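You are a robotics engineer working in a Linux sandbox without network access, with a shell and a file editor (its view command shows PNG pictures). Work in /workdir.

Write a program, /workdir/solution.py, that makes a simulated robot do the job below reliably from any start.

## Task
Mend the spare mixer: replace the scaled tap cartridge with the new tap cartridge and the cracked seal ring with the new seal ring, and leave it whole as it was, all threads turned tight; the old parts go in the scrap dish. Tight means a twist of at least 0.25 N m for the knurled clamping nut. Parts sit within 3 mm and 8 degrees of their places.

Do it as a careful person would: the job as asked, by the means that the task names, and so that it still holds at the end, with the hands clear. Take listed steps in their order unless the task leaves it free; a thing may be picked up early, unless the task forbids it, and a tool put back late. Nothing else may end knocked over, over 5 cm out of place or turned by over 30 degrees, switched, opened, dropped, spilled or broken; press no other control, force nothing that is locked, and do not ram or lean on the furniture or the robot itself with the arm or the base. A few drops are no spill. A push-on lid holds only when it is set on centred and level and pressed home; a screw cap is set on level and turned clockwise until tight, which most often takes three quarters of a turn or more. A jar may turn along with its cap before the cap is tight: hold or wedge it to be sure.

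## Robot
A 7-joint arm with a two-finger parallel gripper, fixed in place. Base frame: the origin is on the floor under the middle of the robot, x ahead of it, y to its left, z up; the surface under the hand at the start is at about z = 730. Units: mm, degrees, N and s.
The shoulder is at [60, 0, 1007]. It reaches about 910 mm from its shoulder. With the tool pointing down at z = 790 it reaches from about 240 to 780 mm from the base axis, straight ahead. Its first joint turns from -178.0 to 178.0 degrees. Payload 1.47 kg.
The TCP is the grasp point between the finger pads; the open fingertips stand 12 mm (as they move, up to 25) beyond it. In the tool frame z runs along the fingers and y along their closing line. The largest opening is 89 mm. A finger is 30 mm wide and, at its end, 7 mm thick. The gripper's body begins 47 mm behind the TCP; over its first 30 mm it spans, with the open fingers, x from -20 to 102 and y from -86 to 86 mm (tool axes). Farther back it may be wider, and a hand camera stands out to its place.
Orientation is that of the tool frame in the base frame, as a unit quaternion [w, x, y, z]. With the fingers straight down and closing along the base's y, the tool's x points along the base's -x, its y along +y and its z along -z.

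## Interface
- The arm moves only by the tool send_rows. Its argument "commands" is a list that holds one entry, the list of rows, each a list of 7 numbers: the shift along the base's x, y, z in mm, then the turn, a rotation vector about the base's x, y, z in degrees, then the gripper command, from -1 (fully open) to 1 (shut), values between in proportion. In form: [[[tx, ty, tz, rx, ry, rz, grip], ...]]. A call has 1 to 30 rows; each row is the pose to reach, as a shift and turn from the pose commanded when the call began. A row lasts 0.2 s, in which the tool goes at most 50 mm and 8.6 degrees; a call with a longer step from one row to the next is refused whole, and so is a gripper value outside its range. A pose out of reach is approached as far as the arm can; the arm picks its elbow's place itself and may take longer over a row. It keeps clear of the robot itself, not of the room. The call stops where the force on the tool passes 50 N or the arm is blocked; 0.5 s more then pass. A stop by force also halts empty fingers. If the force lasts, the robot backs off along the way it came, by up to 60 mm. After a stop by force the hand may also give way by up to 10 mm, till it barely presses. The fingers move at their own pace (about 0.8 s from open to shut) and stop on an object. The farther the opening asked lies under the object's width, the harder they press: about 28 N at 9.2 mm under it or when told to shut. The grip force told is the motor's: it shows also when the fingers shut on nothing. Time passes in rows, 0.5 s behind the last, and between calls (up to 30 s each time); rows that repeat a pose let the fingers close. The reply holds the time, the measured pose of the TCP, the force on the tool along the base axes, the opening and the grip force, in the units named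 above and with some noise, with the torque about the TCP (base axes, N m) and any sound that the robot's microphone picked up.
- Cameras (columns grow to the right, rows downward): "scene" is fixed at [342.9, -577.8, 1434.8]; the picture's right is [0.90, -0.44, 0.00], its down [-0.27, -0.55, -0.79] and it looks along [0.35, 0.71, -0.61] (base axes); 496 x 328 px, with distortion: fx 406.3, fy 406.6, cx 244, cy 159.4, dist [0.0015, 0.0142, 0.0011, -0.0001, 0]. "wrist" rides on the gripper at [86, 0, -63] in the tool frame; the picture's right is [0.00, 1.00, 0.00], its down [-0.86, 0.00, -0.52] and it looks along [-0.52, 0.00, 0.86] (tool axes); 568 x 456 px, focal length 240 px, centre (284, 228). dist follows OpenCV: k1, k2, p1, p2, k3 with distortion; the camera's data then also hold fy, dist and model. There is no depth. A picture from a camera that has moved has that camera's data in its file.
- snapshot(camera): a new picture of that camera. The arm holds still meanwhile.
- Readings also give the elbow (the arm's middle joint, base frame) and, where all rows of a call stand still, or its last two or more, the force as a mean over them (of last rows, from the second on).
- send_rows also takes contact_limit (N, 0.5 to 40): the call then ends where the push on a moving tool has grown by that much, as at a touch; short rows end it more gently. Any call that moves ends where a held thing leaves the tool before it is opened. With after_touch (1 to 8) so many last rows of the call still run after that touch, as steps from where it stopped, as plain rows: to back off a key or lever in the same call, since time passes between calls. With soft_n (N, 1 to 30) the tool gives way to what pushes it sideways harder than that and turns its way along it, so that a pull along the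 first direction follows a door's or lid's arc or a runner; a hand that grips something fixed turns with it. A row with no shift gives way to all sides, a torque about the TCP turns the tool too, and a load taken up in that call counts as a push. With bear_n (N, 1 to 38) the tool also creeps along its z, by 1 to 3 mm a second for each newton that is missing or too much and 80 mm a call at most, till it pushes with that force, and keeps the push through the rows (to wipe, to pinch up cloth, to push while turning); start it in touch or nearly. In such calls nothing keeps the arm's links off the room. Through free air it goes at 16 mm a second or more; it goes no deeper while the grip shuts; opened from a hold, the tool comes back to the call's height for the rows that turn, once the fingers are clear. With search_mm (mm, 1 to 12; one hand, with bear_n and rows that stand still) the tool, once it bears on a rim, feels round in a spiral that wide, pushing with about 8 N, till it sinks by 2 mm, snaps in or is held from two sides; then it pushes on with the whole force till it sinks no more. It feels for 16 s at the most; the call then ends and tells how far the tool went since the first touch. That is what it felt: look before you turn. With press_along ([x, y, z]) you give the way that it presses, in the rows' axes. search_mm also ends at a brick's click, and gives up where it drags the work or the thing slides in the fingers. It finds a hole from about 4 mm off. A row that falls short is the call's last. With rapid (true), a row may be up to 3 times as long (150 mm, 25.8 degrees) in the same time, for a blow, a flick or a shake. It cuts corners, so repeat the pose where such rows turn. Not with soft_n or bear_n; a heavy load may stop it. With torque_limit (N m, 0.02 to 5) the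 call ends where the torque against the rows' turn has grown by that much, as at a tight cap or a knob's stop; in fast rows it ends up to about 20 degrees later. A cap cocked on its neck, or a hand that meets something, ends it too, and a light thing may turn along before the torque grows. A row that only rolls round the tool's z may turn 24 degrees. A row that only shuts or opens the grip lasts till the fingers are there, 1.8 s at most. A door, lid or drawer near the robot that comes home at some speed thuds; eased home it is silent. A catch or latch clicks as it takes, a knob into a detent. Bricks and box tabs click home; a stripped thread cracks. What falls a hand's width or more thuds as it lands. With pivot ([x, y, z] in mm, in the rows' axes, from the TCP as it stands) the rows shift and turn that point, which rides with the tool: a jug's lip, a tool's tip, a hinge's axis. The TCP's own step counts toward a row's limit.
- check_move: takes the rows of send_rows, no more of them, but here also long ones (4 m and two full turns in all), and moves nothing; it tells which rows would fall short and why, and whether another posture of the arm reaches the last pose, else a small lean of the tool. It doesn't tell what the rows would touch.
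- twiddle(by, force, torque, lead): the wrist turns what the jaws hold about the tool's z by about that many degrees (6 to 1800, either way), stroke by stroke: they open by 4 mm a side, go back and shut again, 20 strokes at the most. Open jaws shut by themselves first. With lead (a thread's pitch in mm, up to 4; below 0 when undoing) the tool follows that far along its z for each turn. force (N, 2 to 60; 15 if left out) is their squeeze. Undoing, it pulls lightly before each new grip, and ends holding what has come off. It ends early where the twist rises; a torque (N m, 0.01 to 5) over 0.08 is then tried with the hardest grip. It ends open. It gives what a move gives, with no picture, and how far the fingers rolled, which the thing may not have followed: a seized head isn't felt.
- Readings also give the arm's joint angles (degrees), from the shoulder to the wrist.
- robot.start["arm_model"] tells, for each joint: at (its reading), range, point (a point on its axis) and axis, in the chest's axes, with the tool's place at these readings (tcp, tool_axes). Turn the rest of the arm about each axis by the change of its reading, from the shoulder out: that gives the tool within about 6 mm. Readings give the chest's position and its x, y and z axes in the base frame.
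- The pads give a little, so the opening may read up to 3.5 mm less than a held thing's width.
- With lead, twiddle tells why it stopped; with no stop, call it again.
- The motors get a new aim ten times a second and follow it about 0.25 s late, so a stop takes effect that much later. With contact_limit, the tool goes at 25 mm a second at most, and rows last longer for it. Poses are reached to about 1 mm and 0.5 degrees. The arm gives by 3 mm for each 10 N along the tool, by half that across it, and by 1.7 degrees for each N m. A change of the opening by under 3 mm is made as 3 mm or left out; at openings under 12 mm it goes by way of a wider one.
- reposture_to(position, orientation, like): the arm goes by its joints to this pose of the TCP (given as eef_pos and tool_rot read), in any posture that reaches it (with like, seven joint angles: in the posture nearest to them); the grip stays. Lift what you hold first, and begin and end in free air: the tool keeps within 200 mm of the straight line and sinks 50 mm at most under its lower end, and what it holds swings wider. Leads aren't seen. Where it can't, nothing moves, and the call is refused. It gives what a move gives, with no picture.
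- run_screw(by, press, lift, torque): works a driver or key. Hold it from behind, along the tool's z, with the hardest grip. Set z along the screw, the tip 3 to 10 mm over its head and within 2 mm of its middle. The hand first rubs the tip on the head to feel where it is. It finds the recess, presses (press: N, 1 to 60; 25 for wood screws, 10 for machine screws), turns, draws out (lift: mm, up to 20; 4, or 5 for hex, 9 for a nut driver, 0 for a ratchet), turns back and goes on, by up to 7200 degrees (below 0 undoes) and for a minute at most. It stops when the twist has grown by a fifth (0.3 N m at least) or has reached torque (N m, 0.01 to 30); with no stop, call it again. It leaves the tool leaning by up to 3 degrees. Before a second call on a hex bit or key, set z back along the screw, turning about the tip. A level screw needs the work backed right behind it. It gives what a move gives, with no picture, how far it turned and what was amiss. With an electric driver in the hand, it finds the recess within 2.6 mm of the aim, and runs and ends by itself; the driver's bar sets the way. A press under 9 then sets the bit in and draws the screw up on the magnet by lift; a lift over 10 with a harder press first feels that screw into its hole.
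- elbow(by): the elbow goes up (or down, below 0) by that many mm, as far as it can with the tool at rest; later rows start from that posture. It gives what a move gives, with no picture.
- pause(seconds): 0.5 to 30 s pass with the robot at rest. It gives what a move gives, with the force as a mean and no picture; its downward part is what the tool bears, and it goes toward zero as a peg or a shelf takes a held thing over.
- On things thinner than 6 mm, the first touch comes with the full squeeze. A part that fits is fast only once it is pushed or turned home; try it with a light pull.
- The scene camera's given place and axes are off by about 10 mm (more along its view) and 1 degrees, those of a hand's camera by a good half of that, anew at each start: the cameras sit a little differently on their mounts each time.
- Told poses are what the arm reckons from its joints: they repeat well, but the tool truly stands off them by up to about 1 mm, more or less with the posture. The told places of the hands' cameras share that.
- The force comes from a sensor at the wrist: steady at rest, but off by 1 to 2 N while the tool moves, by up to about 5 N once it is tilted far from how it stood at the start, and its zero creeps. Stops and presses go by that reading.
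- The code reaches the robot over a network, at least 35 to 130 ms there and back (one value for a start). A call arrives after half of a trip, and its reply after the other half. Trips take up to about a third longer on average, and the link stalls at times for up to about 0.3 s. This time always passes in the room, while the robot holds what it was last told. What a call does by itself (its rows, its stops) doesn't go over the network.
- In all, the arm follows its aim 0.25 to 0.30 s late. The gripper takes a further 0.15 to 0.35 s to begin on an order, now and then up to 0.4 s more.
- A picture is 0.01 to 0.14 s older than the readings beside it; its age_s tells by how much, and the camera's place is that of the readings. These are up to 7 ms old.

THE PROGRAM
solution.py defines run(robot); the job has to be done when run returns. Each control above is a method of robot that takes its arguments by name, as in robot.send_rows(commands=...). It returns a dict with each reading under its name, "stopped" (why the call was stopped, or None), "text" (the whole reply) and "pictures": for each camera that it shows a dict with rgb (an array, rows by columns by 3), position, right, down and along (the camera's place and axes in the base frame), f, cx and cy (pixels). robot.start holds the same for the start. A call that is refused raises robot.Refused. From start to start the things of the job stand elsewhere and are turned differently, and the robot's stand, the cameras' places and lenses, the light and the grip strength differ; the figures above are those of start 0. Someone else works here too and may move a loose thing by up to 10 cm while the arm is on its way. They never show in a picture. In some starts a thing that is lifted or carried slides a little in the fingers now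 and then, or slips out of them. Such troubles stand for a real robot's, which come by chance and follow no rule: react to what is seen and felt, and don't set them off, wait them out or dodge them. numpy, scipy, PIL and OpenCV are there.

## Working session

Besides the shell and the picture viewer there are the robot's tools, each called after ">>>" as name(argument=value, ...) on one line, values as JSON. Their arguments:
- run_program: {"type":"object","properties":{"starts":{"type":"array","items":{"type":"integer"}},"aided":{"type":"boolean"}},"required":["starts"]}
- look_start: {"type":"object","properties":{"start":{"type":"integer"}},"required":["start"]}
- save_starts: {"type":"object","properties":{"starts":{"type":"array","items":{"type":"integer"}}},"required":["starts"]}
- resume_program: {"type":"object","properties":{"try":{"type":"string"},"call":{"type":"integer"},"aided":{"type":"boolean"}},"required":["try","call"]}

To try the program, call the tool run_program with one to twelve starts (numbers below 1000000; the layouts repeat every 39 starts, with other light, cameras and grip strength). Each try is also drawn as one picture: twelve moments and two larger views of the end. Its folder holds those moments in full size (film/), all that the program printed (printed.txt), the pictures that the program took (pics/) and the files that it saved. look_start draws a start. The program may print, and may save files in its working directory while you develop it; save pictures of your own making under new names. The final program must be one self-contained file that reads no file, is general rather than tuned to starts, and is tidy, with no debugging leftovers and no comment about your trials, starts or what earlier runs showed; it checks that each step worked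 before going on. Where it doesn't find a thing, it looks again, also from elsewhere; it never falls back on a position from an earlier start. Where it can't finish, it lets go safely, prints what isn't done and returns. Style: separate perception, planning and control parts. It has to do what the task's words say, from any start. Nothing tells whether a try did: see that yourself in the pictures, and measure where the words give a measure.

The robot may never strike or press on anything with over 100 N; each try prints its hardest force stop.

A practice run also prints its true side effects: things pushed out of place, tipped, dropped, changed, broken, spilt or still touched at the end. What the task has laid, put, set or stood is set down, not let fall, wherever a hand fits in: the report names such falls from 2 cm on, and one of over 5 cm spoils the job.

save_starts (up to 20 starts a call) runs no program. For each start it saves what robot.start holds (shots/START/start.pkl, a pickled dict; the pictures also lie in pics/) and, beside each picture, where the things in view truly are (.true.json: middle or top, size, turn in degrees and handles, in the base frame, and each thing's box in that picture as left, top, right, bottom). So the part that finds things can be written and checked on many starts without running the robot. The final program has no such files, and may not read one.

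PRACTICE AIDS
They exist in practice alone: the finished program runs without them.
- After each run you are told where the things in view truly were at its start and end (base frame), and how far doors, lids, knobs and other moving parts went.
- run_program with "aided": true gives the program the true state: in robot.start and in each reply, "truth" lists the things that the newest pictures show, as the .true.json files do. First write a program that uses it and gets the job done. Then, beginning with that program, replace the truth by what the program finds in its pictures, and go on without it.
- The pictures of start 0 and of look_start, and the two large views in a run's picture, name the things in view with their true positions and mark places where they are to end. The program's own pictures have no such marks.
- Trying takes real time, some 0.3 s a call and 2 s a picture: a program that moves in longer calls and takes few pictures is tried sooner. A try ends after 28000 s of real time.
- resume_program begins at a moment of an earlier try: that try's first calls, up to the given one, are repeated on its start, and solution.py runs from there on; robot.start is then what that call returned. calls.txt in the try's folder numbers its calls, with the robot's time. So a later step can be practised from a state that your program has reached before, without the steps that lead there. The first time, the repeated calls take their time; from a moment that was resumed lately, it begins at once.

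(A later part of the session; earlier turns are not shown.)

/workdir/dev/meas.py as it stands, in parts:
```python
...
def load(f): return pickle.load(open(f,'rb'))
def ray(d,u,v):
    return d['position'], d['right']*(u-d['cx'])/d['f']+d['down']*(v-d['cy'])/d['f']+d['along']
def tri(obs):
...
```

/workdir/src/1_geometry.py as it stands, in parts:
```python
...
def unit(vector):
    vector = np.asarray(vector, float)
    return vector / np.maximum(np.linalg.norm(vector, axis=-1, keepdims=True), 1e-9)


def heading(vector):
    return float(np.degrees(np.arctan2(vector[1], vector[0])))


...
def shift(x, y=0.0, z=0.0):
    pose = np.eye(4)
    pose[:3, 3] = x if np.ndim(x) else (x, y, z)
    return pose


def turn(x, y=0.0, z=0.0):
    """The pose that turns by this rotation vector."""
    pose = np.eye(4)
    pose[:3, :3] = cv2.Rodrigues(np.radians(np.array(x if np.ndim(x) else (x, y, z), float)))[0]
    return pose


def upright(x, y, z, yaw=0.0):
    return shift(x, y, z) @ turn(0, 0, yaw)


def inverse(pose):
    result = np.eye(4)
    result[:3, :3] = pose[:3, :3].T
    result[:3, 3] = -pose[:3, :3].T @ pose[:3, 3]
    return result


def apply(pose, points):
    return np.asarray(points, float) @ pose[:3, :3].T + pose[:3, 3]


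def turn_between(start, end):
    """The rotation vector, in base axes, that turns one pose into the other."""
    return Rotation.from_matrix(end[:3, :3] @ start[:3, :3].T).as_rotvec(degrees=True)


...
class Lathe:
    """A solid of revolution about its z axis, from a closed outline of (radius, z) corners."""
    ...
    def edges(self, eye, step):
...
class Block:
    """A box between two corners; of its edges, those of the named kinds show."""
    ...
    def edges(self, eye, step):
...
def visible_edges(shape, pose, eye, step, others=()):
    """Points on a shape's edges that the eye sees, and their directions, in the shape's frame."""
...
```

```bash
cd /workdir; cat > src/2_shapes.py <<'E'


# =====================================================================================
# The things: a part's frame lies in the middle of its underside, x towards the spout
# =====================================================================================

def mixer_shape():
    solids = [Block((-48, -39, 35), (48, 39, 39), ("top",)),
              Lathe([(0, 39), (27, 39), (27, 43), (22, 43), (22, 102), (20, 102), (20, 118),
                     (0, 118)], rims=(2,)),
              Lathe([(0, 0), (10, 0), (10, 160), (0, 160)], flanks=(1,),
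                    pose=shift(10, 0, 80) @ turn(0, 78, 0))]
    for side in (-1, 1):
        solids += [Block((44 * side, -39, 0), (48 * side, 39, 39), ("sides", "foot")),
                   Block((48 * side, -11, 0), (70 * side, 11, 3), ("top",))]
    return solids


def handle_shape():
    dots = [Lathe([(0, 25), (3, 25), (3, 26), (0, 26)], rims=(2,), pose=shift(4, side, 0))
            for side in (-6, 6)]
    return [Lathe([(0, 0), (22, 0), (22, 22), (12, 25), (0, 25)], rims=(1, 2), flanks=(1,)),
            Block((0, -7, -3), (80, 7, 3), ("top",), shift(20, 0, 18) @ turn(0, -4, 0)), *dots]


def dome_shape():
    return [Lathe([(24, 0), (26.5, 0), (26.5, 30), (22, 38), (15, 41), (14, 41), (14, 38), (24, 30)],
                  rims=(1, 5), flanks=(1, 2))]
E
cat > src/3_perception.py <<'E'


# =====================================================================================
# Perception
# =====================================================================================

class View:
    """A picture with its camera's pose, prepared for finding edges and colours."""

    def __init__(self, picture, camera, masks=()):
        """Masks are the shapes, with poses, that stand in the way whatever is looked at."""
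        self.camera, self.masks = camera, list(masks)
        self.focal, self.centre = picture["f"], np.array([picture["cx"], picture["cy"]])
        rgb = np.asarray(picture["rgb"]).astype(np.float32)
        self.size = np.array(rgb.shape[1::-1])
        self.rgb = rgb
        red, green, blue = cv2.split(rgb / np.median(rgb.reshape(-1, 3), axis=0).clip(10))
        self.image = cv2.merge([(red + green + blue) / 3, 0.9 * (blue - red),
                                0.9 * (green - (red + blue) / 2)]).astype(np.float32)
        smooth = cv2.GaussianBlur(self.image, (0, 0), 0.8)
        self.slope = (cv2.Sobel(smooth, cv2.CV_32F, 1, 0, scale=0.125),
                      cv2.Sobel(smooth, cv2.CV_32F, 0, 1, scale=0.125))
        across, down = self.slope
        energy = (across ** 2 + down ** 2).sum(axis=2)
        self.grain = float(np.sqrt(np.percentile(energy, 30)))
        peak = cv2.dilate(energy, np.ones((3, 3), np.uint8))
        scale = 1.0 / (peak + (3.0 * self.grain) ** 2)
        self.bearing = cv2.merge([(across ** 2 - down ** 2).sum(axis=2) * scale,
                                  2 * (across * down).sum(axis=2) * scale])

    @property
    def eye(self):
        return self.camera[:3, 3]

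    def project(self, points):
        local = (points - self.eye) @ self.camera[:3, :3]
        return self.centre + self.focal * local[..., :2] / np.maximum(local[..., 2:], 1.0)

    def shows(self, points, margin=4):
        pixels = self.project(points)
        ahead = (points - self.eye) @ self.camera[:3, 2] > 20
        return ahead & ((pixels > margin) & (pixels < self.size - 1 - margin)).all(axis=-1)

    def on_plane(self, pixels, z):
        """The points at this height that the pixels show."""
        pixels = np.asarray(pixels, float)
        rays = np.concatenate([(pixels - self.centre) / self.focal, pixels[..., :1] * 0 + 1], -1)
        rays = rays @ self.camera[:3, :3].T
        return self.eye + rays * (z - self.eye[2]) / np.minimum(rays[..., 2:], -1e-3)

    def outline(self, shape, pose, others=(), spacing=3.0):
        """A shape's edge points in this picture (in the shape's frame) and their normals."""
        step = spacing * np.linalg.norm(pose[:3, 3] - self.eye) / self.focal
        points, tangents = visible_edges(shape, pose, self.eye, step, [*self.masks, *others])
        shown = self.shows(apply(pose, points))
        points, tangents = points[shown], tangents[shown]
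        along = unit(self.project(apply(pose, points + 0.2 * tangents))
                     - self.project(apply(pose, points)))
        return points, along[:, ::-1] * (1, -1)

    def agreement(self, pixels, normals, blur=0.0):
        """How well the picture's edges run as the given ones do, from -1 to 1 for each pixel."""
        field = cv2.GaussianBlur(self.bearing, (0, 0), blur) if blur else self.bearing
        double = np.c_[normals[:, 0] ** 2 - normals[:, 1] ** 2, 2 * normals[:, 0] * normals[:, 1]]
        return (read_at(field, pixels) * double).sum(axis=-1)

    def nearest_edges(self, pixels, normals, reach):
        """How far along each normal the likeliest edge lies, and how sure that edge is."""
        offsets = np.arange(-reach - 0.5, reach + 0.51, 0.5)
        spots = pixels[:, None] + offsets[:, None] * normals[:, None]
        side = normals[:, None, ::-1] * (1, -1)
        slope = sum(read_at(part, spots + aside * side) * normals[:, None, axis, None]
                    for axis, part in enumerate(self.slope) for aside in (-1.0, 0.0, 1.0))
        strength = np.linalg.norm(slope, axis=2) / 3
        before, here, after = strength[:, :-2], strength[:, 1:-1], strength[:, 2:]
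        merit = np.sqrt(here) * np.exp(-0.5 * (offsets[1:-1] / reach) ** 2)
        merit *= (here >= before) & (here > after)
        best = np.arange(len(pixels)), merit.argmax(axis=1)
        before, here, after = before[best], here[best], after[best]
        fine = 0.25 * (after - before) / np.maximum(2 * here - before - after, 1e-9)
        sure = here ** 2 / (here ** 2 + (3.0 * self.grain) ** 2) * (merit[best] > 0)
        return offsets[1:-1][best[1]] + fine.clip(-0.5, 0.5), sure


def read_at(image, pixels):
    """The picture's values at an array of pixels, interpolated."""
    flat = pixels.reshape(-1, 2).astype(np.float32)
    padded = np.zeros((len(flat) // 1024 + 1) * 1024, np.complex64).view(np.float32).reshape(-1, 2)
    padded[:len(flat)] = flat
    values = cv2.remap(image, padded.reshape(-1, 1024, 2), None, cv2.INTER_LINEAR)
    return values.reshape(len(padded), -1)[:len(flat)].reshape(pixels.shape[:-1] + image.shape[2:])


def best_slide(view, pixels, normals, reach):
    """The shift of an outline, within so many pixels, that lays it best on the picture's edges."""
    steps = np.arange(-reach, reach + 0.1)
    slides = np.stack(np.meshgrid(steps, steps), axis=-1).reshape(-1, 2)
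    score = view.agreement(pixels + slides[:, None], normals, 0.8).mean(axis=1)
    return slides[(score * (1 - 0.15 * (slides ** 2).sum(axis=1) / reach ** 2)).argmax()]


def nudged(pose, change):
    return pose @ shift(change[:3]) @ turn(change[3:])


def fit(shape, guess, views, spread, others=(), slide=0, frame=None, mount=None):
    """Lay a shape's edges on the pictures.

    Spread is how far the guess may be off along and about the axes of the frame (the shape's own
    if left out).  With a spread for the mount, the views' cameras are corrected as well.  Gives
    the pose, the share of the edges that were found, and the correction of the cameras.
    """
    frame = guess if frame is None else frame
    prior = 1.0 / np.maximum(np.r_[spread, np.zeros(6) if mount is None else mount], 1e-5) ** 2
    cameras = [view.camera for view in views]
    state, pose = np.zeros(12), guess
    for stage, reach in enumerate((4.0, 3.0, 2.5, 2.0, 1.5)):
        matches = []
        for view in views:
            points, normals = view.outline(shape, pose, others)
            if len(points) >= 6:
                pixels = view.project(apply(pose, points))
                if slide and stage == 0:
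                    pixels += best_slide(view, pixels, normals, slide)
                offsets, sure = view.nearest_edges(pixels, normals, reach)
                matches.append((view, points, normals, (pixels * normals).sum(axis=1) + offsets, sure))
        if not matches:
            return guess, 0.0, np.eye(4)
        for width in (30.0, 4.0, 2.0) if slide and stage == 0 else (0.6 * reach,) * 3:
            rows, misses, weights = (np.concatenate(part) for part in zip(
                *(linearise(nudged(frame, state[:6]), pose, *match) for match in matches)))
            weights = weights / (1 + (misses / width) ** 2) ** 2
            normal = rows.T @ (rows * weights[:, None])
            state -= np.linalg.solve(normal + np.diag(prior), rows.T @ (weights * misses) + prior * state)
            pose = nudged(frame, state[:6]) @ inverse(frame) @ guess
            for view, camera in zip(views, cameras):
                view.camera = nudged(camera, state[6:])
    return pose, float(weights.mean()), nudged(np.eye(4), state[6:])


def linearise(frame, pose, view, points, normals, targets, sure):
    """How far the edge points miss their edges, and how that changes with shape and camera."""
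    world = apply(pose, points)
    local = apply(inverse(view.camera), world)
    pull = np.c_[normals, -(normals * local[:, :2]).sum(axis=1) / local[:, 2]] * view.focal / local[:, 2:]
    framed = pull @ view.camera[:3, :3].T @ frame[:3, :3]
    rows = np.c_[framed, np.radians(np.cross(apply(inverse(frame), world), framed)),
                 -pull, -np.radians(np.cross(local, pull))]
    return rows, (view.project(world) * normals).sum(axis=1) - targets, sure
E
cat > dev/lib.py <<'E'
import glob,pickle,os
import numpy as np,cv2
np.set_printoptions(precision=2,suppress=True,linewidth=200)
for f in sorted(glob.glob('/workdir/src/[0-8]_*.py')): exec(compile(open(f).read(),f,'exec'))
NOM=np.eye(4); _a=np.radians(31.15); NOM[:3,:3]=np.c_[[0,1,0],[-np.cos(_a),0,-np.sin(_a)],[-np.sin(_a),0,np.cos(_a)]]; NOM[:3,3]=[86,0,-63]
def oldview(f,mode='eef',fix=np.eye(4)):
    d=pickle.load(open(f,'rb'))
    C=np.eye(4); C[:3,:3]=np.c_[d['right'],d['down'],d['along']]; C[:3,3]=d['position']
    u,s,vt=np.linalg.svd(C[:3,:3]); C[:3,:3]=u@vt
    T=np.eye(4); T[:3,:3]=d['R']; T[:3,3]=d['p']
    if mode=='mix': T[:3,:3]=(C@inverse(NOM))[:3,:3]
    if mode!='cam': C=T@NOM
    w=d['width']/2; e=np.interp(d['width'],[0,20,35,45,55,70,89],[24.2,25.1,24.4,23.5,21.9,18.7,12])
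    m=[Block((-17,s*(w+.5),e+2),(17,s*(w+16),-40)) for s in(-1,1)]
    v=View(d,C@fix,[(m,T)]); v.d=d; v.tool=T; v.name=f; v.truth={t['name']:t for t in d['truth'] or []}
    return v
def draw(v,items,centre,half=80,k=4,others=()):
    c=np.round(v.project(np.array(centre,float))).astype(int); x0,y0=c-half
    im=np.clip((v.rgb/255.)**0.7*255*1.3,0,255).astype(np.uint8)[:,:,::-1]
    M=np.array([[k,0,-x0*k],[0,k,-y0*k]],float)
    im=cv2.warpAffine(im,M,(2*half*k,2*half*k),flags=cv2.INTER_CUBIC)
    for i,(sh,po) in enumerate(items):
        P,N=v.outline(sh,po,[it for j,it in enumerate(items) if j!=i]+list(others))
        for u in v.project(apply(po,P)):
            cv2.circle(im,tuple(np.round((u-[x0,y0])*k*16).astype(int)),14,(0,255,0),-1,cv2.LINE_AA,4)
    cv2.putText(im,getattr(v,'name','')[-18:],(4,14),0,0.45,(0,255,255),1)
    return im
def sheet(ims,cols,out='/workdir/tmp/m.png'):
    ims=list(ims)
    while len(ims)%cols: ims.append(ims[0]*0)
    cv2.imwrite(out,np.vstack([np.hstack(ims[r:r+cols]) for r in range(0,len(ims),cols)]))
def placed(shape,pose):
    import copy
    out=[]
    for s in shape:
        s=copy.copy(s); s.pose=pose@s.pose; out.append(s)
    return out
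def dims(sets,shape,reach=2.5):
    """sets: list of (views,pose,others). prints LSQ corrections of the shape's dimensions"""
    for si,s in enumerate(shape):
        A=[];b=[];W=[]
        for views,pose,others in sets:
          for v in views:
            rest=[o for o in shape if o is not s]
            P,N=v.outline([s],pose,[(rest,pose),*others],1.5)
            if len(P)<3: continue
            px=v.project(apply(pose,P)); off,sure=v.nearest_edges(px,N,reach)
            L=apply(inverse(s.pose),P); G=pose@s.pose
            g=np.stack([((v.project(apply(G,L+e*0.1))-px)*N).sum(1)*10 for e in np.eye(3)],1)
            if isinstance(s,Block):
                J=np.concatenate([g*(abs(L-s.low)<1e-4),g*(abs(L-s.high)<1e-4)],1)
            else:
                r=np.hypot(L[:,0],L[:,1]); gr=(g[:,:2]*L[:,:2]).sum(1)/r; n=len(s.outline)
                J=np.zeros((len(P),2*n+3)); J[:,-3:]=g*(0 if np.allclose(s.pose[:2,3],0) else 1)
                done=np.zeros(len(P),bool)
                for i in s.rims:
                    m=(abs(r-s.outline[i,0])<1e-4)&(abs(L[:,2]-s.outline[i,1])<1e-4); done|=m
                    J[m,2*i]=gr[m]; J[m,2*i+1]=g[m,2]
                for i in s.flanks:
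                    t=(L[:,2]-s.outline[i,1])/(s.outline[i+1,1]-s.outline[i,1])
                    m=~done&(t>0)&(t<1)&(abs(r-(s.outline[i,0]*(1-t)+s.outline[i+1,0]*t))<1e-3)
                    J[m,2*i]=gr[m]*(1-t[m]); J[m,2*i+2]=gr[m]*t[m]
            A.append(J);b.append(off);W.append(sure)
        if not A: continue
        A=np.vstack(A);b=np.concatenate(b);W0=np.concatenate(W); x=np.zeros(A.shape[1])
        for wd in (3,2,1,.7,.7):
            W=W0/(1+((b-A@x)/wd)**2)**2
            x=np.linalg.solve(A.T@(A*W[:,None])+np.eye(len(x))*.3,A.T@(W*b))
        if isinstance(s,Block): print(si,'block',s.low+x[:3],s.high+x[3:],'n',len(b),'w %.2f'%W.mean())
        else: print(si,'lathe',[(i,tuple(np.round(s.outline[i]+x[2*i:2*i+2],1).tolist()),round(float(W[abs(A[:,2*i])>1e-9].mean()),2)) for i in range(len(s.outline)) if abs(A[:,2*i]).sum()>0],'shift',x[-3:],'n',len(b))
E
cat > dev/t1.py <<'E'
exec(open('dev/lib.py').read())
import time
S=mixer_shape()+placed(handle_shape(),shift(0,0,146))+placed(dome_shape(),shift(0,0,104))
sets=[]
for mode in ('cam','eef','mix'):
  sets=[]
  for s,xy in ((13,(615,58)),(24,(615,8)),(36,(615,7))):
    V=[oldview(f'runs/029_start{s}/v{k:02d}.pkl',mode) for k in range(1,12)]
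    t=time.time()
    po,q,fix=fit(S,upright(*xy,730,-90),V,(5,5,0,0,0,3),slide=12,mount=(8,8,8,1,1,1))
    print(mode,s,po[:3,3],heading(po[:3,0]),'q %.3f'%q,fix[:3,3],turn_between(np.eye(4),fix),time.time()-t)
    sets.append((V,po,[]))
dims(sets,S)
V,po,_=sets[0]
sheet([draw(V[k],[(S,po)],apply(po,[30,0,100]),105,3) for k in (0,2,3,5,7,9)],3)
E
python3 dev/t1.py
```

```text
cam 13 [615.16  58.7  730.  ] -90.0123358769985 q 0.410 [2.12 3.94 4.64] [ 0.86  0.06 -0.13] 0.4088752269744873
cam 24 [615.52   6.65 730.  ] -89.82177081822122 q 0.424 [3.32 5.93 1.62] [ 0.28 -0.39  0.35] 0.4085218906402588
cam 36 [615.38   7.56 730.  ] -89.86951898938703 q 0.408 [-1.34 -2.67  4.72] [-0.02 -0.1   0.68] 0.3977937698364258
eef 13 [614.58  58.02 730.  ] -89.95288088132615 q 0.403 [2.24 3.81 4.37] [ 0.87 -0.    0.01] 0.39168643951416016
eef 24 [615.11   7.8  730.  ] -89.72843237443915 q 0.429 [2.93 5.56 1.18] [ 0.21 -0.26  0.18] 0.39090967178344727
eef 36 [615.14   7.18 730.  ] -89.96673904578164 q 0.413 [-1.08 -2.9   4.15] [-0.06 -0.15  0.7 ] 0.39579129219055176
mix 13 [614.62  58.15 730.  ] -90.1329537535143 q 0.406 [2.31 3.77 4.37] [ 0.85 -0.02 -0.02] 0.393155574798584
mix 24 [615.31   7.44 730.  ] -89.80880472239794 q 0.436 [3.42 5.56 1.12] [ 0.18 -0.39  0.33] 0.3939554691314697
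mix 36 [615.     7.36 730.  ] -89.86048748322614 q 0.412 [-1.24 -2.78  4.36] [-0.03 -0.11  0.69] 0.38793087005615234
0 block [-47.51 -39.78  35.  ] [47.46 39.89 38.55] n 3882 w 0.57
1 lathe [(2, (26.2, 45.7), 0.6)] shift [0. 0. 0.] n 1457
2 lathe [(1, (9.3, 0.0), 0.19), (2, (10.1, 160.0), 0.19)] shift [1.58 0.04 0.  ] n 3361
3 block [-47.46 -39.39   0.31] [-44.37  39.7   39.  ] n 1608 w 0.51
4 block [-70.05 -11.81   0.  ] [-48.27  12.36   1.82] n 765 w 0.68
5 block [ 43.22 -39.69  -0.02] [47.29 39.41 39.  ] n 1398 w 0.47
6 block [ 46.94 -12.12   0.  ] [69.67 12.53  1.58] n 622 w 0.63
7 lathe [(1, (21.7, 0.1), 0.5), (2, (21.5, 23.3), 0.36)] shift [0. 0. 0.] n 3684
8 block [ 0.   -6.92 -3.  ] [79.8   6.96  2.8 ] n 2680 w 0.31
9 lathe [(2, (2.7, 25.9), 0.67)] shift [-0.09  0.07 -0.12] n 396
10 lathe [(2, (2.7, 25.9), 0.68)] shift [-0.08 -0.07 -0.11] n 396
11 lathe [(1, (26.9, 0.3), 0.54), (2, (26.8, 30.0), 0.57), (3, (22.3, 38.0), 0.52)] shift [0. 0. 0.] n 2100
```

View /workdir/tmp/m.png

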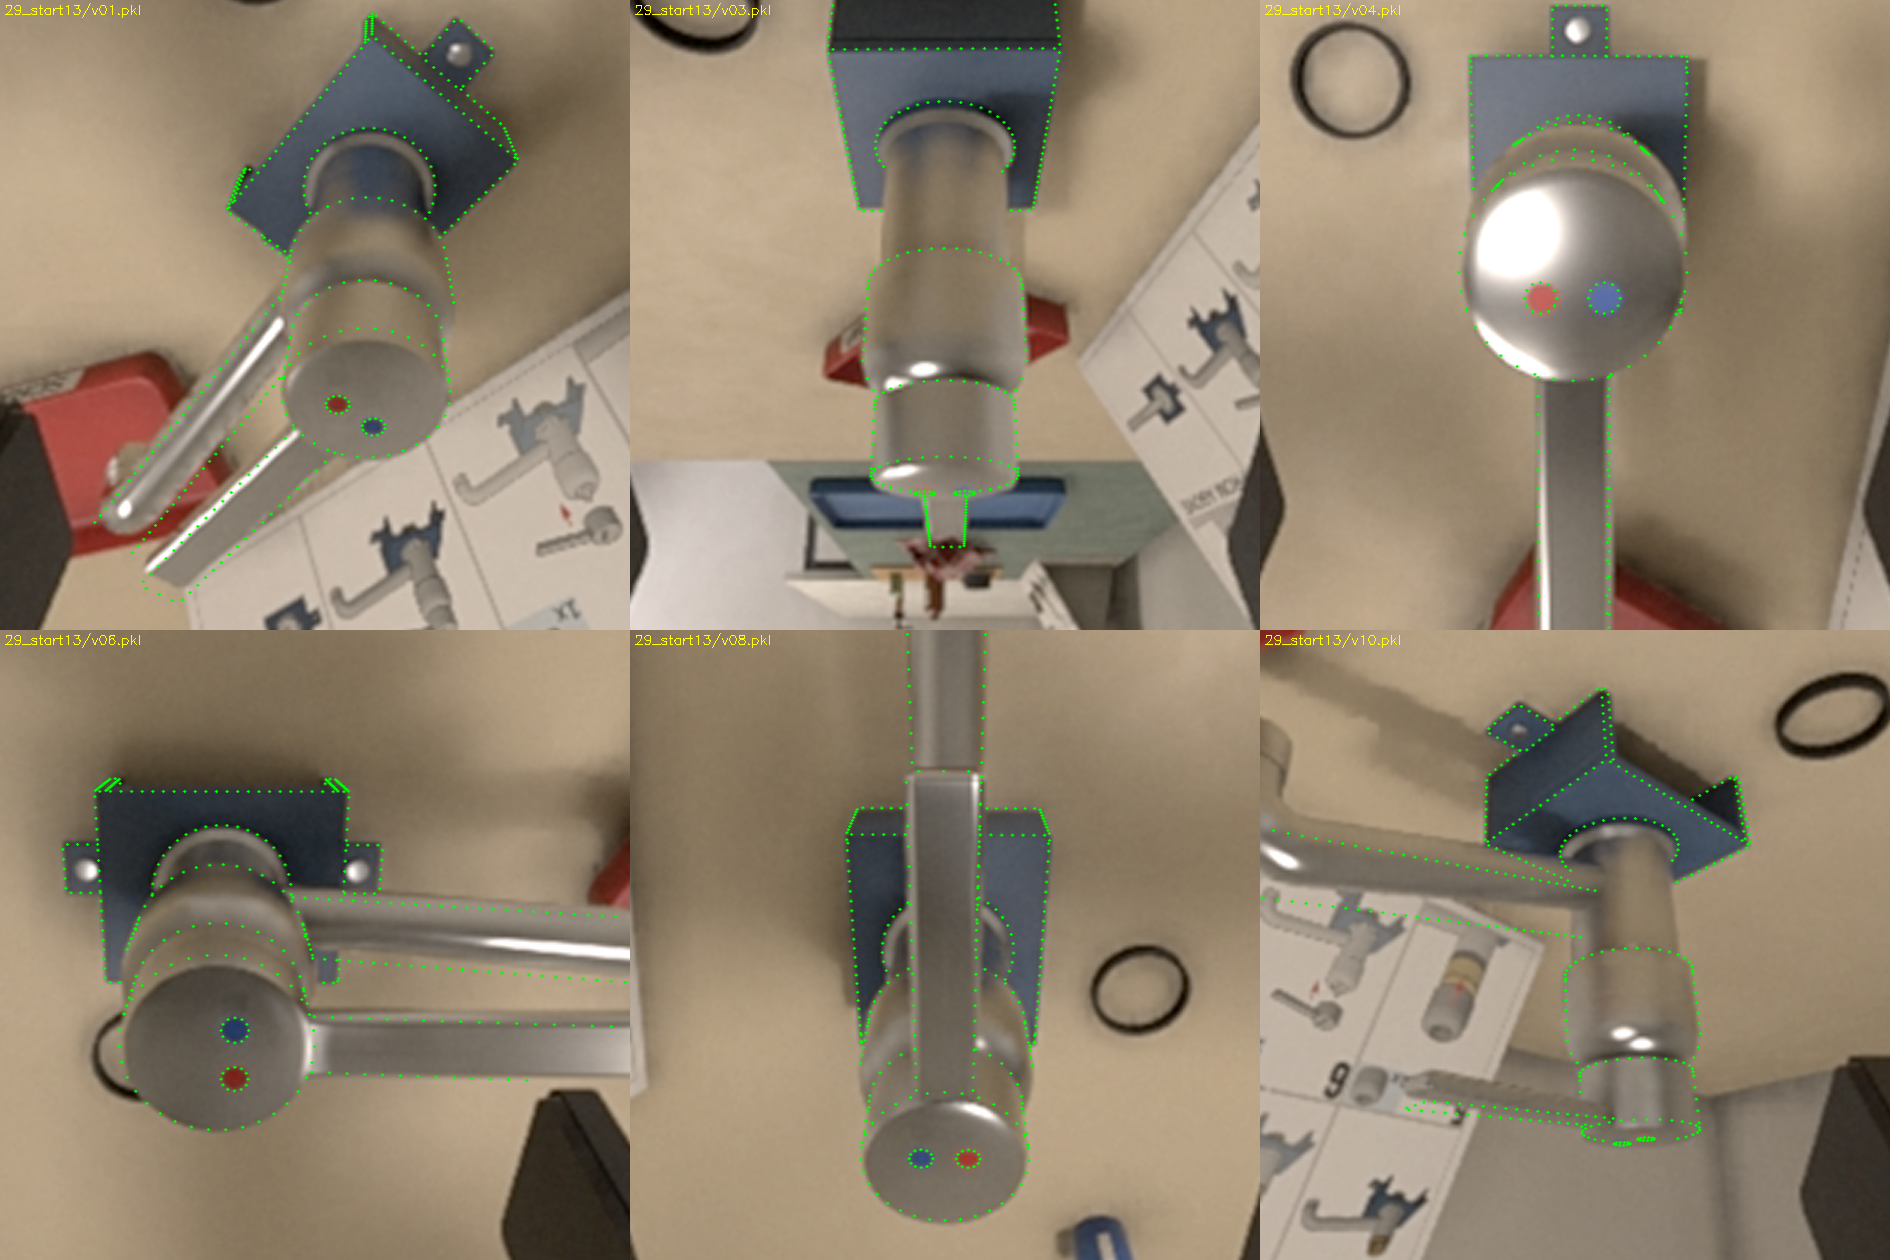

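```bash
cd /workdir; ls; ls src dev; wc -l src/* dev/lib.py; cat src/0_head.py src/1_geometry.py src/2_shapes.py
```

```text
dev
pics
runs
shots
solution.py
src
start0
tmp
dev:
base.py
e1.py
e10.py
e11.py
e12.py
e13.py
e14.py
e15.py
e16.py
e17.py
e18.py
e19.py
e2.py
e20.py
e21.py
e3.py
e4.py
e5.py
e6.py
e7.py
e8.py
e9.py
lib.py
meas.py
mt.py
t1.py

src:
0_head.py
1_geometry.py
2_shapes.py
3_perception.py
   15 src/0_head.py
  182 src/1_geometry.py
   28 src/2_shapes.py
  149 src/3_perception.py
   70 dev/lib.py
  444 total
"""Mend a mixer tap: strip it, renew its cartridge and seal ring, and put it together again.

The file has five parts: geometry, the shapes of the things, perception, planning and control,
and last the job that ties them together.  Units are mm, degrees, N and N m.  A pose is a 4 x 4
matrix in the robot's base frame.
"""
import itertools

import cv2
import numpy as np
from scipy.spatial.transform import Rotation


class Trouble(Exception):
    """A step did not work out."""


# =====================================================================================
# Geometry
# =====================================================================================

UP = np.array([0.0, 0.0, 1.0])


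def wrap(angle):
    return (angle + 180.0) % 360.0 - 180.0


def unit(vector):
    vector = np.asarray(vector, float)
    return vector / np.maximum(np.linalg.norm(vector, axis=-1, keepdims=True), 1e-9)


def heading(vector):
    return float(np.degrees(np.arctan2(vector[1], vector[0])))


def level(angle):
    """The level unit vector with this heading."""
    return np.array([np.cos(np.radians(angle)), np.sin(np.radians(angle)), 0.0])


def shift(x, y=0.0, z=0.0):
    pose = np.eye(4)
    pose[:3, 3] = x if np.ndim(x) else (x, y, z)
    return pose


def turn(x, y=0.0, z=0.0):
    """The pose that turns by this rotation vector."""
    pose = np.eye(4)
    pose[:3, :3] = cv2.Rodrigues(np.radians(np.array(x if np.ndim(x) else (x, y, z), float)))[0]
    return pose


def upright(x, y, z, yaw=0.0):
    return shift(x, y, z) @ turn(0, 0, yaw)


def inverse(pose):
    result = np.eye(4)
    result[:3, :3] = pose[:3, :3].T
    result[:3, 3] = -pose[:3, :3].T @ pose[:3, 3]
    return result


def apply(pose, points):
    return np.asarray(points, float) @ pose[:3, :3].T + pose[:3, 3]


def turn_between(start, end):
    """The rotation vector, in base axes, that turns one pose into the other."""
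    return Rotation.from_matrix(end[:3, :3] @ start[:3, :3].T).as_rotvec(degrees=True)


def turned_about(pose, point, vector):
    return shift(point) @ turn(vector) @ shift(-np.asarray(point)) @ pose


def tilt_of(pose):
    return float(np.degrees(np.arccos(np.clip(pose[2, 2], -1.0, 1.0))))


def apart(one, other):
    return float(np.linalg.norm(one[:3, 3] - other[:3, 3]))


class Lathe:
    """A solid of revolution about its z axis, from a closed outline of (radius, z) corners."""

    CELL = 0.25

    def __init__(self, outline, rims=(), flanks=(), pose=None):
        """Rims and flanks list the corners and sides of the outline that show as edges."""
        self.outline = np.array(outline, float)
        self.rims, self.flanks = rims, flanks
        self.pose = np.eye(4) if pose is None else pose
        self.radius = self.outline[:, 0].max()
        self.low, self.high = self.outline[:, 1].min(), self.outline[:, 1].max()
        both = np.vstack([self.outline, self.outline[::-1] * (-1, 1)]) - (0, self.low)
        cells = np.round(both / self.CELL).astype(np.int32) + 4
        solid = np.zeros((cells[:, 1].max() + 5, cells[:, 0].max() + 5), np.uint8)
        count = len(self.outline)
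        cv2.fillPoly(solid, [cells[:count]], 1)
        cv2.fillPoly(solid, [cells[count:]], 1)
        self.solid = cv2.erode(solid, np.ones((5, 5), np.uint8)) > 0

    def edges(self, eye, step):
        points, tangents = [np.empty((0, 3))], [np.empty((0, 3))]
        for radius, z in self.outline[list(self.rims)]:
            angle = np.linspace(0, 2 * np.pi, max(12, int(2 * np.pi * radius / step)), False)
            cos, sin = np.cos(angle), np.sin(angle)
            points.append(np.c_[radius * cos, radius * sin, 0 * cos + z])
            tangents.append(np.c_[-sin, cos, 0 * cos])
        for index in self.flanks:
            (r0, z0), (r1, z1) = self.outline[index], self.outline[index + 1]
            grazing = (r0 + (r1 - r0) / (z1 - z0) * (eye[2] - z0)) / max(np.hypot(*eye[:2]), 1e-6)
            if abs(grazing) < 0.98:
                for side in (-1, 1):
                    out = level(heading(eye) + side * np.degrees(np.arccos(grazing)))
                    line = sample_line(out * r0 + UP * z0, out * r1 + UP * z1, step)
                    points.append(line[0])
                    tangents.append(line[1])
        return np.vstack(points), np.vstack(tangents)

    def hides(self, points, eye):
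        reach = np.array([self.radius, self.radius])
        near, far = crossing(points, eye, np.r_[-reach, self.low], np.r_[reach, self.high])
        hidden = far > near
        share = near[hidden, None] + (far - near)[hidden, None] * np.linspace(0.01, 0.99, 36)
        spots = points[hidden, None] + (eye - points[hidden])[:, None] * share[..., None]
        column = np.round(np.hypot(spots[..., 0], spots[..., 1]) / self.CELL).astype(int) + 4
        row = np.round((spots[..., 2] - self.low) / self.CELL).astype(int) + 4
        hidden[hidden] = self.solid[row, np.minimum(column, self.solid.shape[1] - 1)].any(axis=1)
        return hidden


class Block:
    """A box between two corners; of its edges, those of the named kinds show."""

    def __init__(self, low, high, shown=("top", "sides", "foot"), pose=None):
        self.low, self.high = np.minimum(low, high) * 1.0, np.maximum(low, high) * 1.0
        self.shown = shown
        self.pose = np.eye(4) if pose is None else pose

    def edges(self, eye, step):
        (x0, y0, z0), (x1, y1, z1) = self.low, self.high
        corners = [(x0, y0), (x1, y0), (x1, y1), (x0, y1), (x0, y0)]
        lines = [(np.empty((0, 3)), np.empty((0, 3)))]
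        for one, other in zip(corners, corners[1:]):
            ends = {"top": ((*one, z1), (*other, z1)), "foot": ((*one, z0), (*other, z0)),
                    "sides": ((*one, z0), (*one, z1))}
            lines += [sample_line(*ends[kind], step) for kind in self.shown]
        return np.vstack([line[0] for line in lines]), np.vstack([line[1] for line in lines])

    def hides(self, points, eye):
        near, far = crossing(points, eye, self.low + 0.3, self.high - 0.3)
        return far > near


def sample_line(start, end, step):
    """Evenly spread points of a line, and its direction at each."""
    start, end = np.array(start, float), np.array(end, float)
    count = int(round(np.linalg.norm(end - start) / step))
    share = (np.arange(count) + 0.5) / max(count, 1)
    return start + share[:, None] * (end - start), np.tile(unit(end - start), (count, 1))


def crossing(points, eye, low, high):
    """Where the sight lines from the points (0) to the eye (1) enter and leave a box."""
    ray = eye - points
    ray = np.where(np.abs(ray) < 1e-9, 1e-9, ray)
    one, other = (low - points) / ray, (high - points) / ray
    return (np.maximum(np.minimum(one, other).max(axis=1), 0.0),
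            np.minimum(np.maximum(one, other).min(axis=1), 1.0))


def hidden_by(things, points, eye):
    """Which points the eye can't see behind the things, each a shape with its pose."""
    hidden = np.zeros(len(points), bool)
    for shape, pose in things:
        for solid in shape:
            back = inverse(pose @ solid.pose)
            hidden[~hidden] = solid.hides(apply(back, points[~hidden]), apply(back, eye))
    return hidden


def visible_edges(shape, pose, eye, step, others=()):
    """Points on a shape's edges that the eye sees, and their directions, in the shape's frame."""
    points, tangents = [], []
    for solid in shape:
        spots, along = solid.edges(apply(inverse(pose @ solid.pose), eye), step)
        points.append(apply(solid.pose, spots))
        tangents.append(along @ solid.pose[:3, :3].T)
    points, tangents = np.vstack(points), np.vstack(tangents)
    seen = ~hidden_by([(shape, pose), *others], apply(pose, points), eye)
    return points[seen], tangents[seen]


# =====================================================================================
# The things: a part's frame lies in the middle of its underside, x towards the spout
# =====================================================================================

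def mixer_shape():
    solids = [Block((-48, -39, 35), (48, 39, 39), ("top",)),
              Lathe([(0, 39), (27, 39), (27, 43), (22, 43), (22, 102), (20, 102), (20, 118),
                     (0, 118)], rims=(2,)),
              Lathe([(0, 0), (10, 0), (10, 160), (0, 160)], flanks=(1,),
                    pose=shift(10, 0, 80) @ turn(0, 78, 0))]
    for side in (-1, 1):
        solids += [Block((44 * side, -39, 0), (48 * side, 39, 39), ("sides", "foot")),
                   Block((48 * side, -11, 0), (70 * side, 11, 3), ("top",))]
    return solids


def handle_shape():
    dots = [Lathe([(0, 25), (3, 25), (3, 26), (0, 26)], rims=(2,), pose=shift(4, side, 0))
            for side in (-6, 6)]
    return [Lathe([(0, 0), (22, 0), (22, 22), (12, 25), (0, 25)], rims=(1, 2), flanks=(1,)),
            Block((0, -7, -3), (80, 7, 3), ("top",), shift(20, 0, 18) @ turn(0, -4, 0)), *dots]


def dome_shape():
    return [Lathe([(24, 0), (26.5, 0), (26.5, 30), (22, 38), (15, 41), (14, 41), (14, 38), (24, 30)],
                  rims=(1, 5), flanks=(1, 2))]
```

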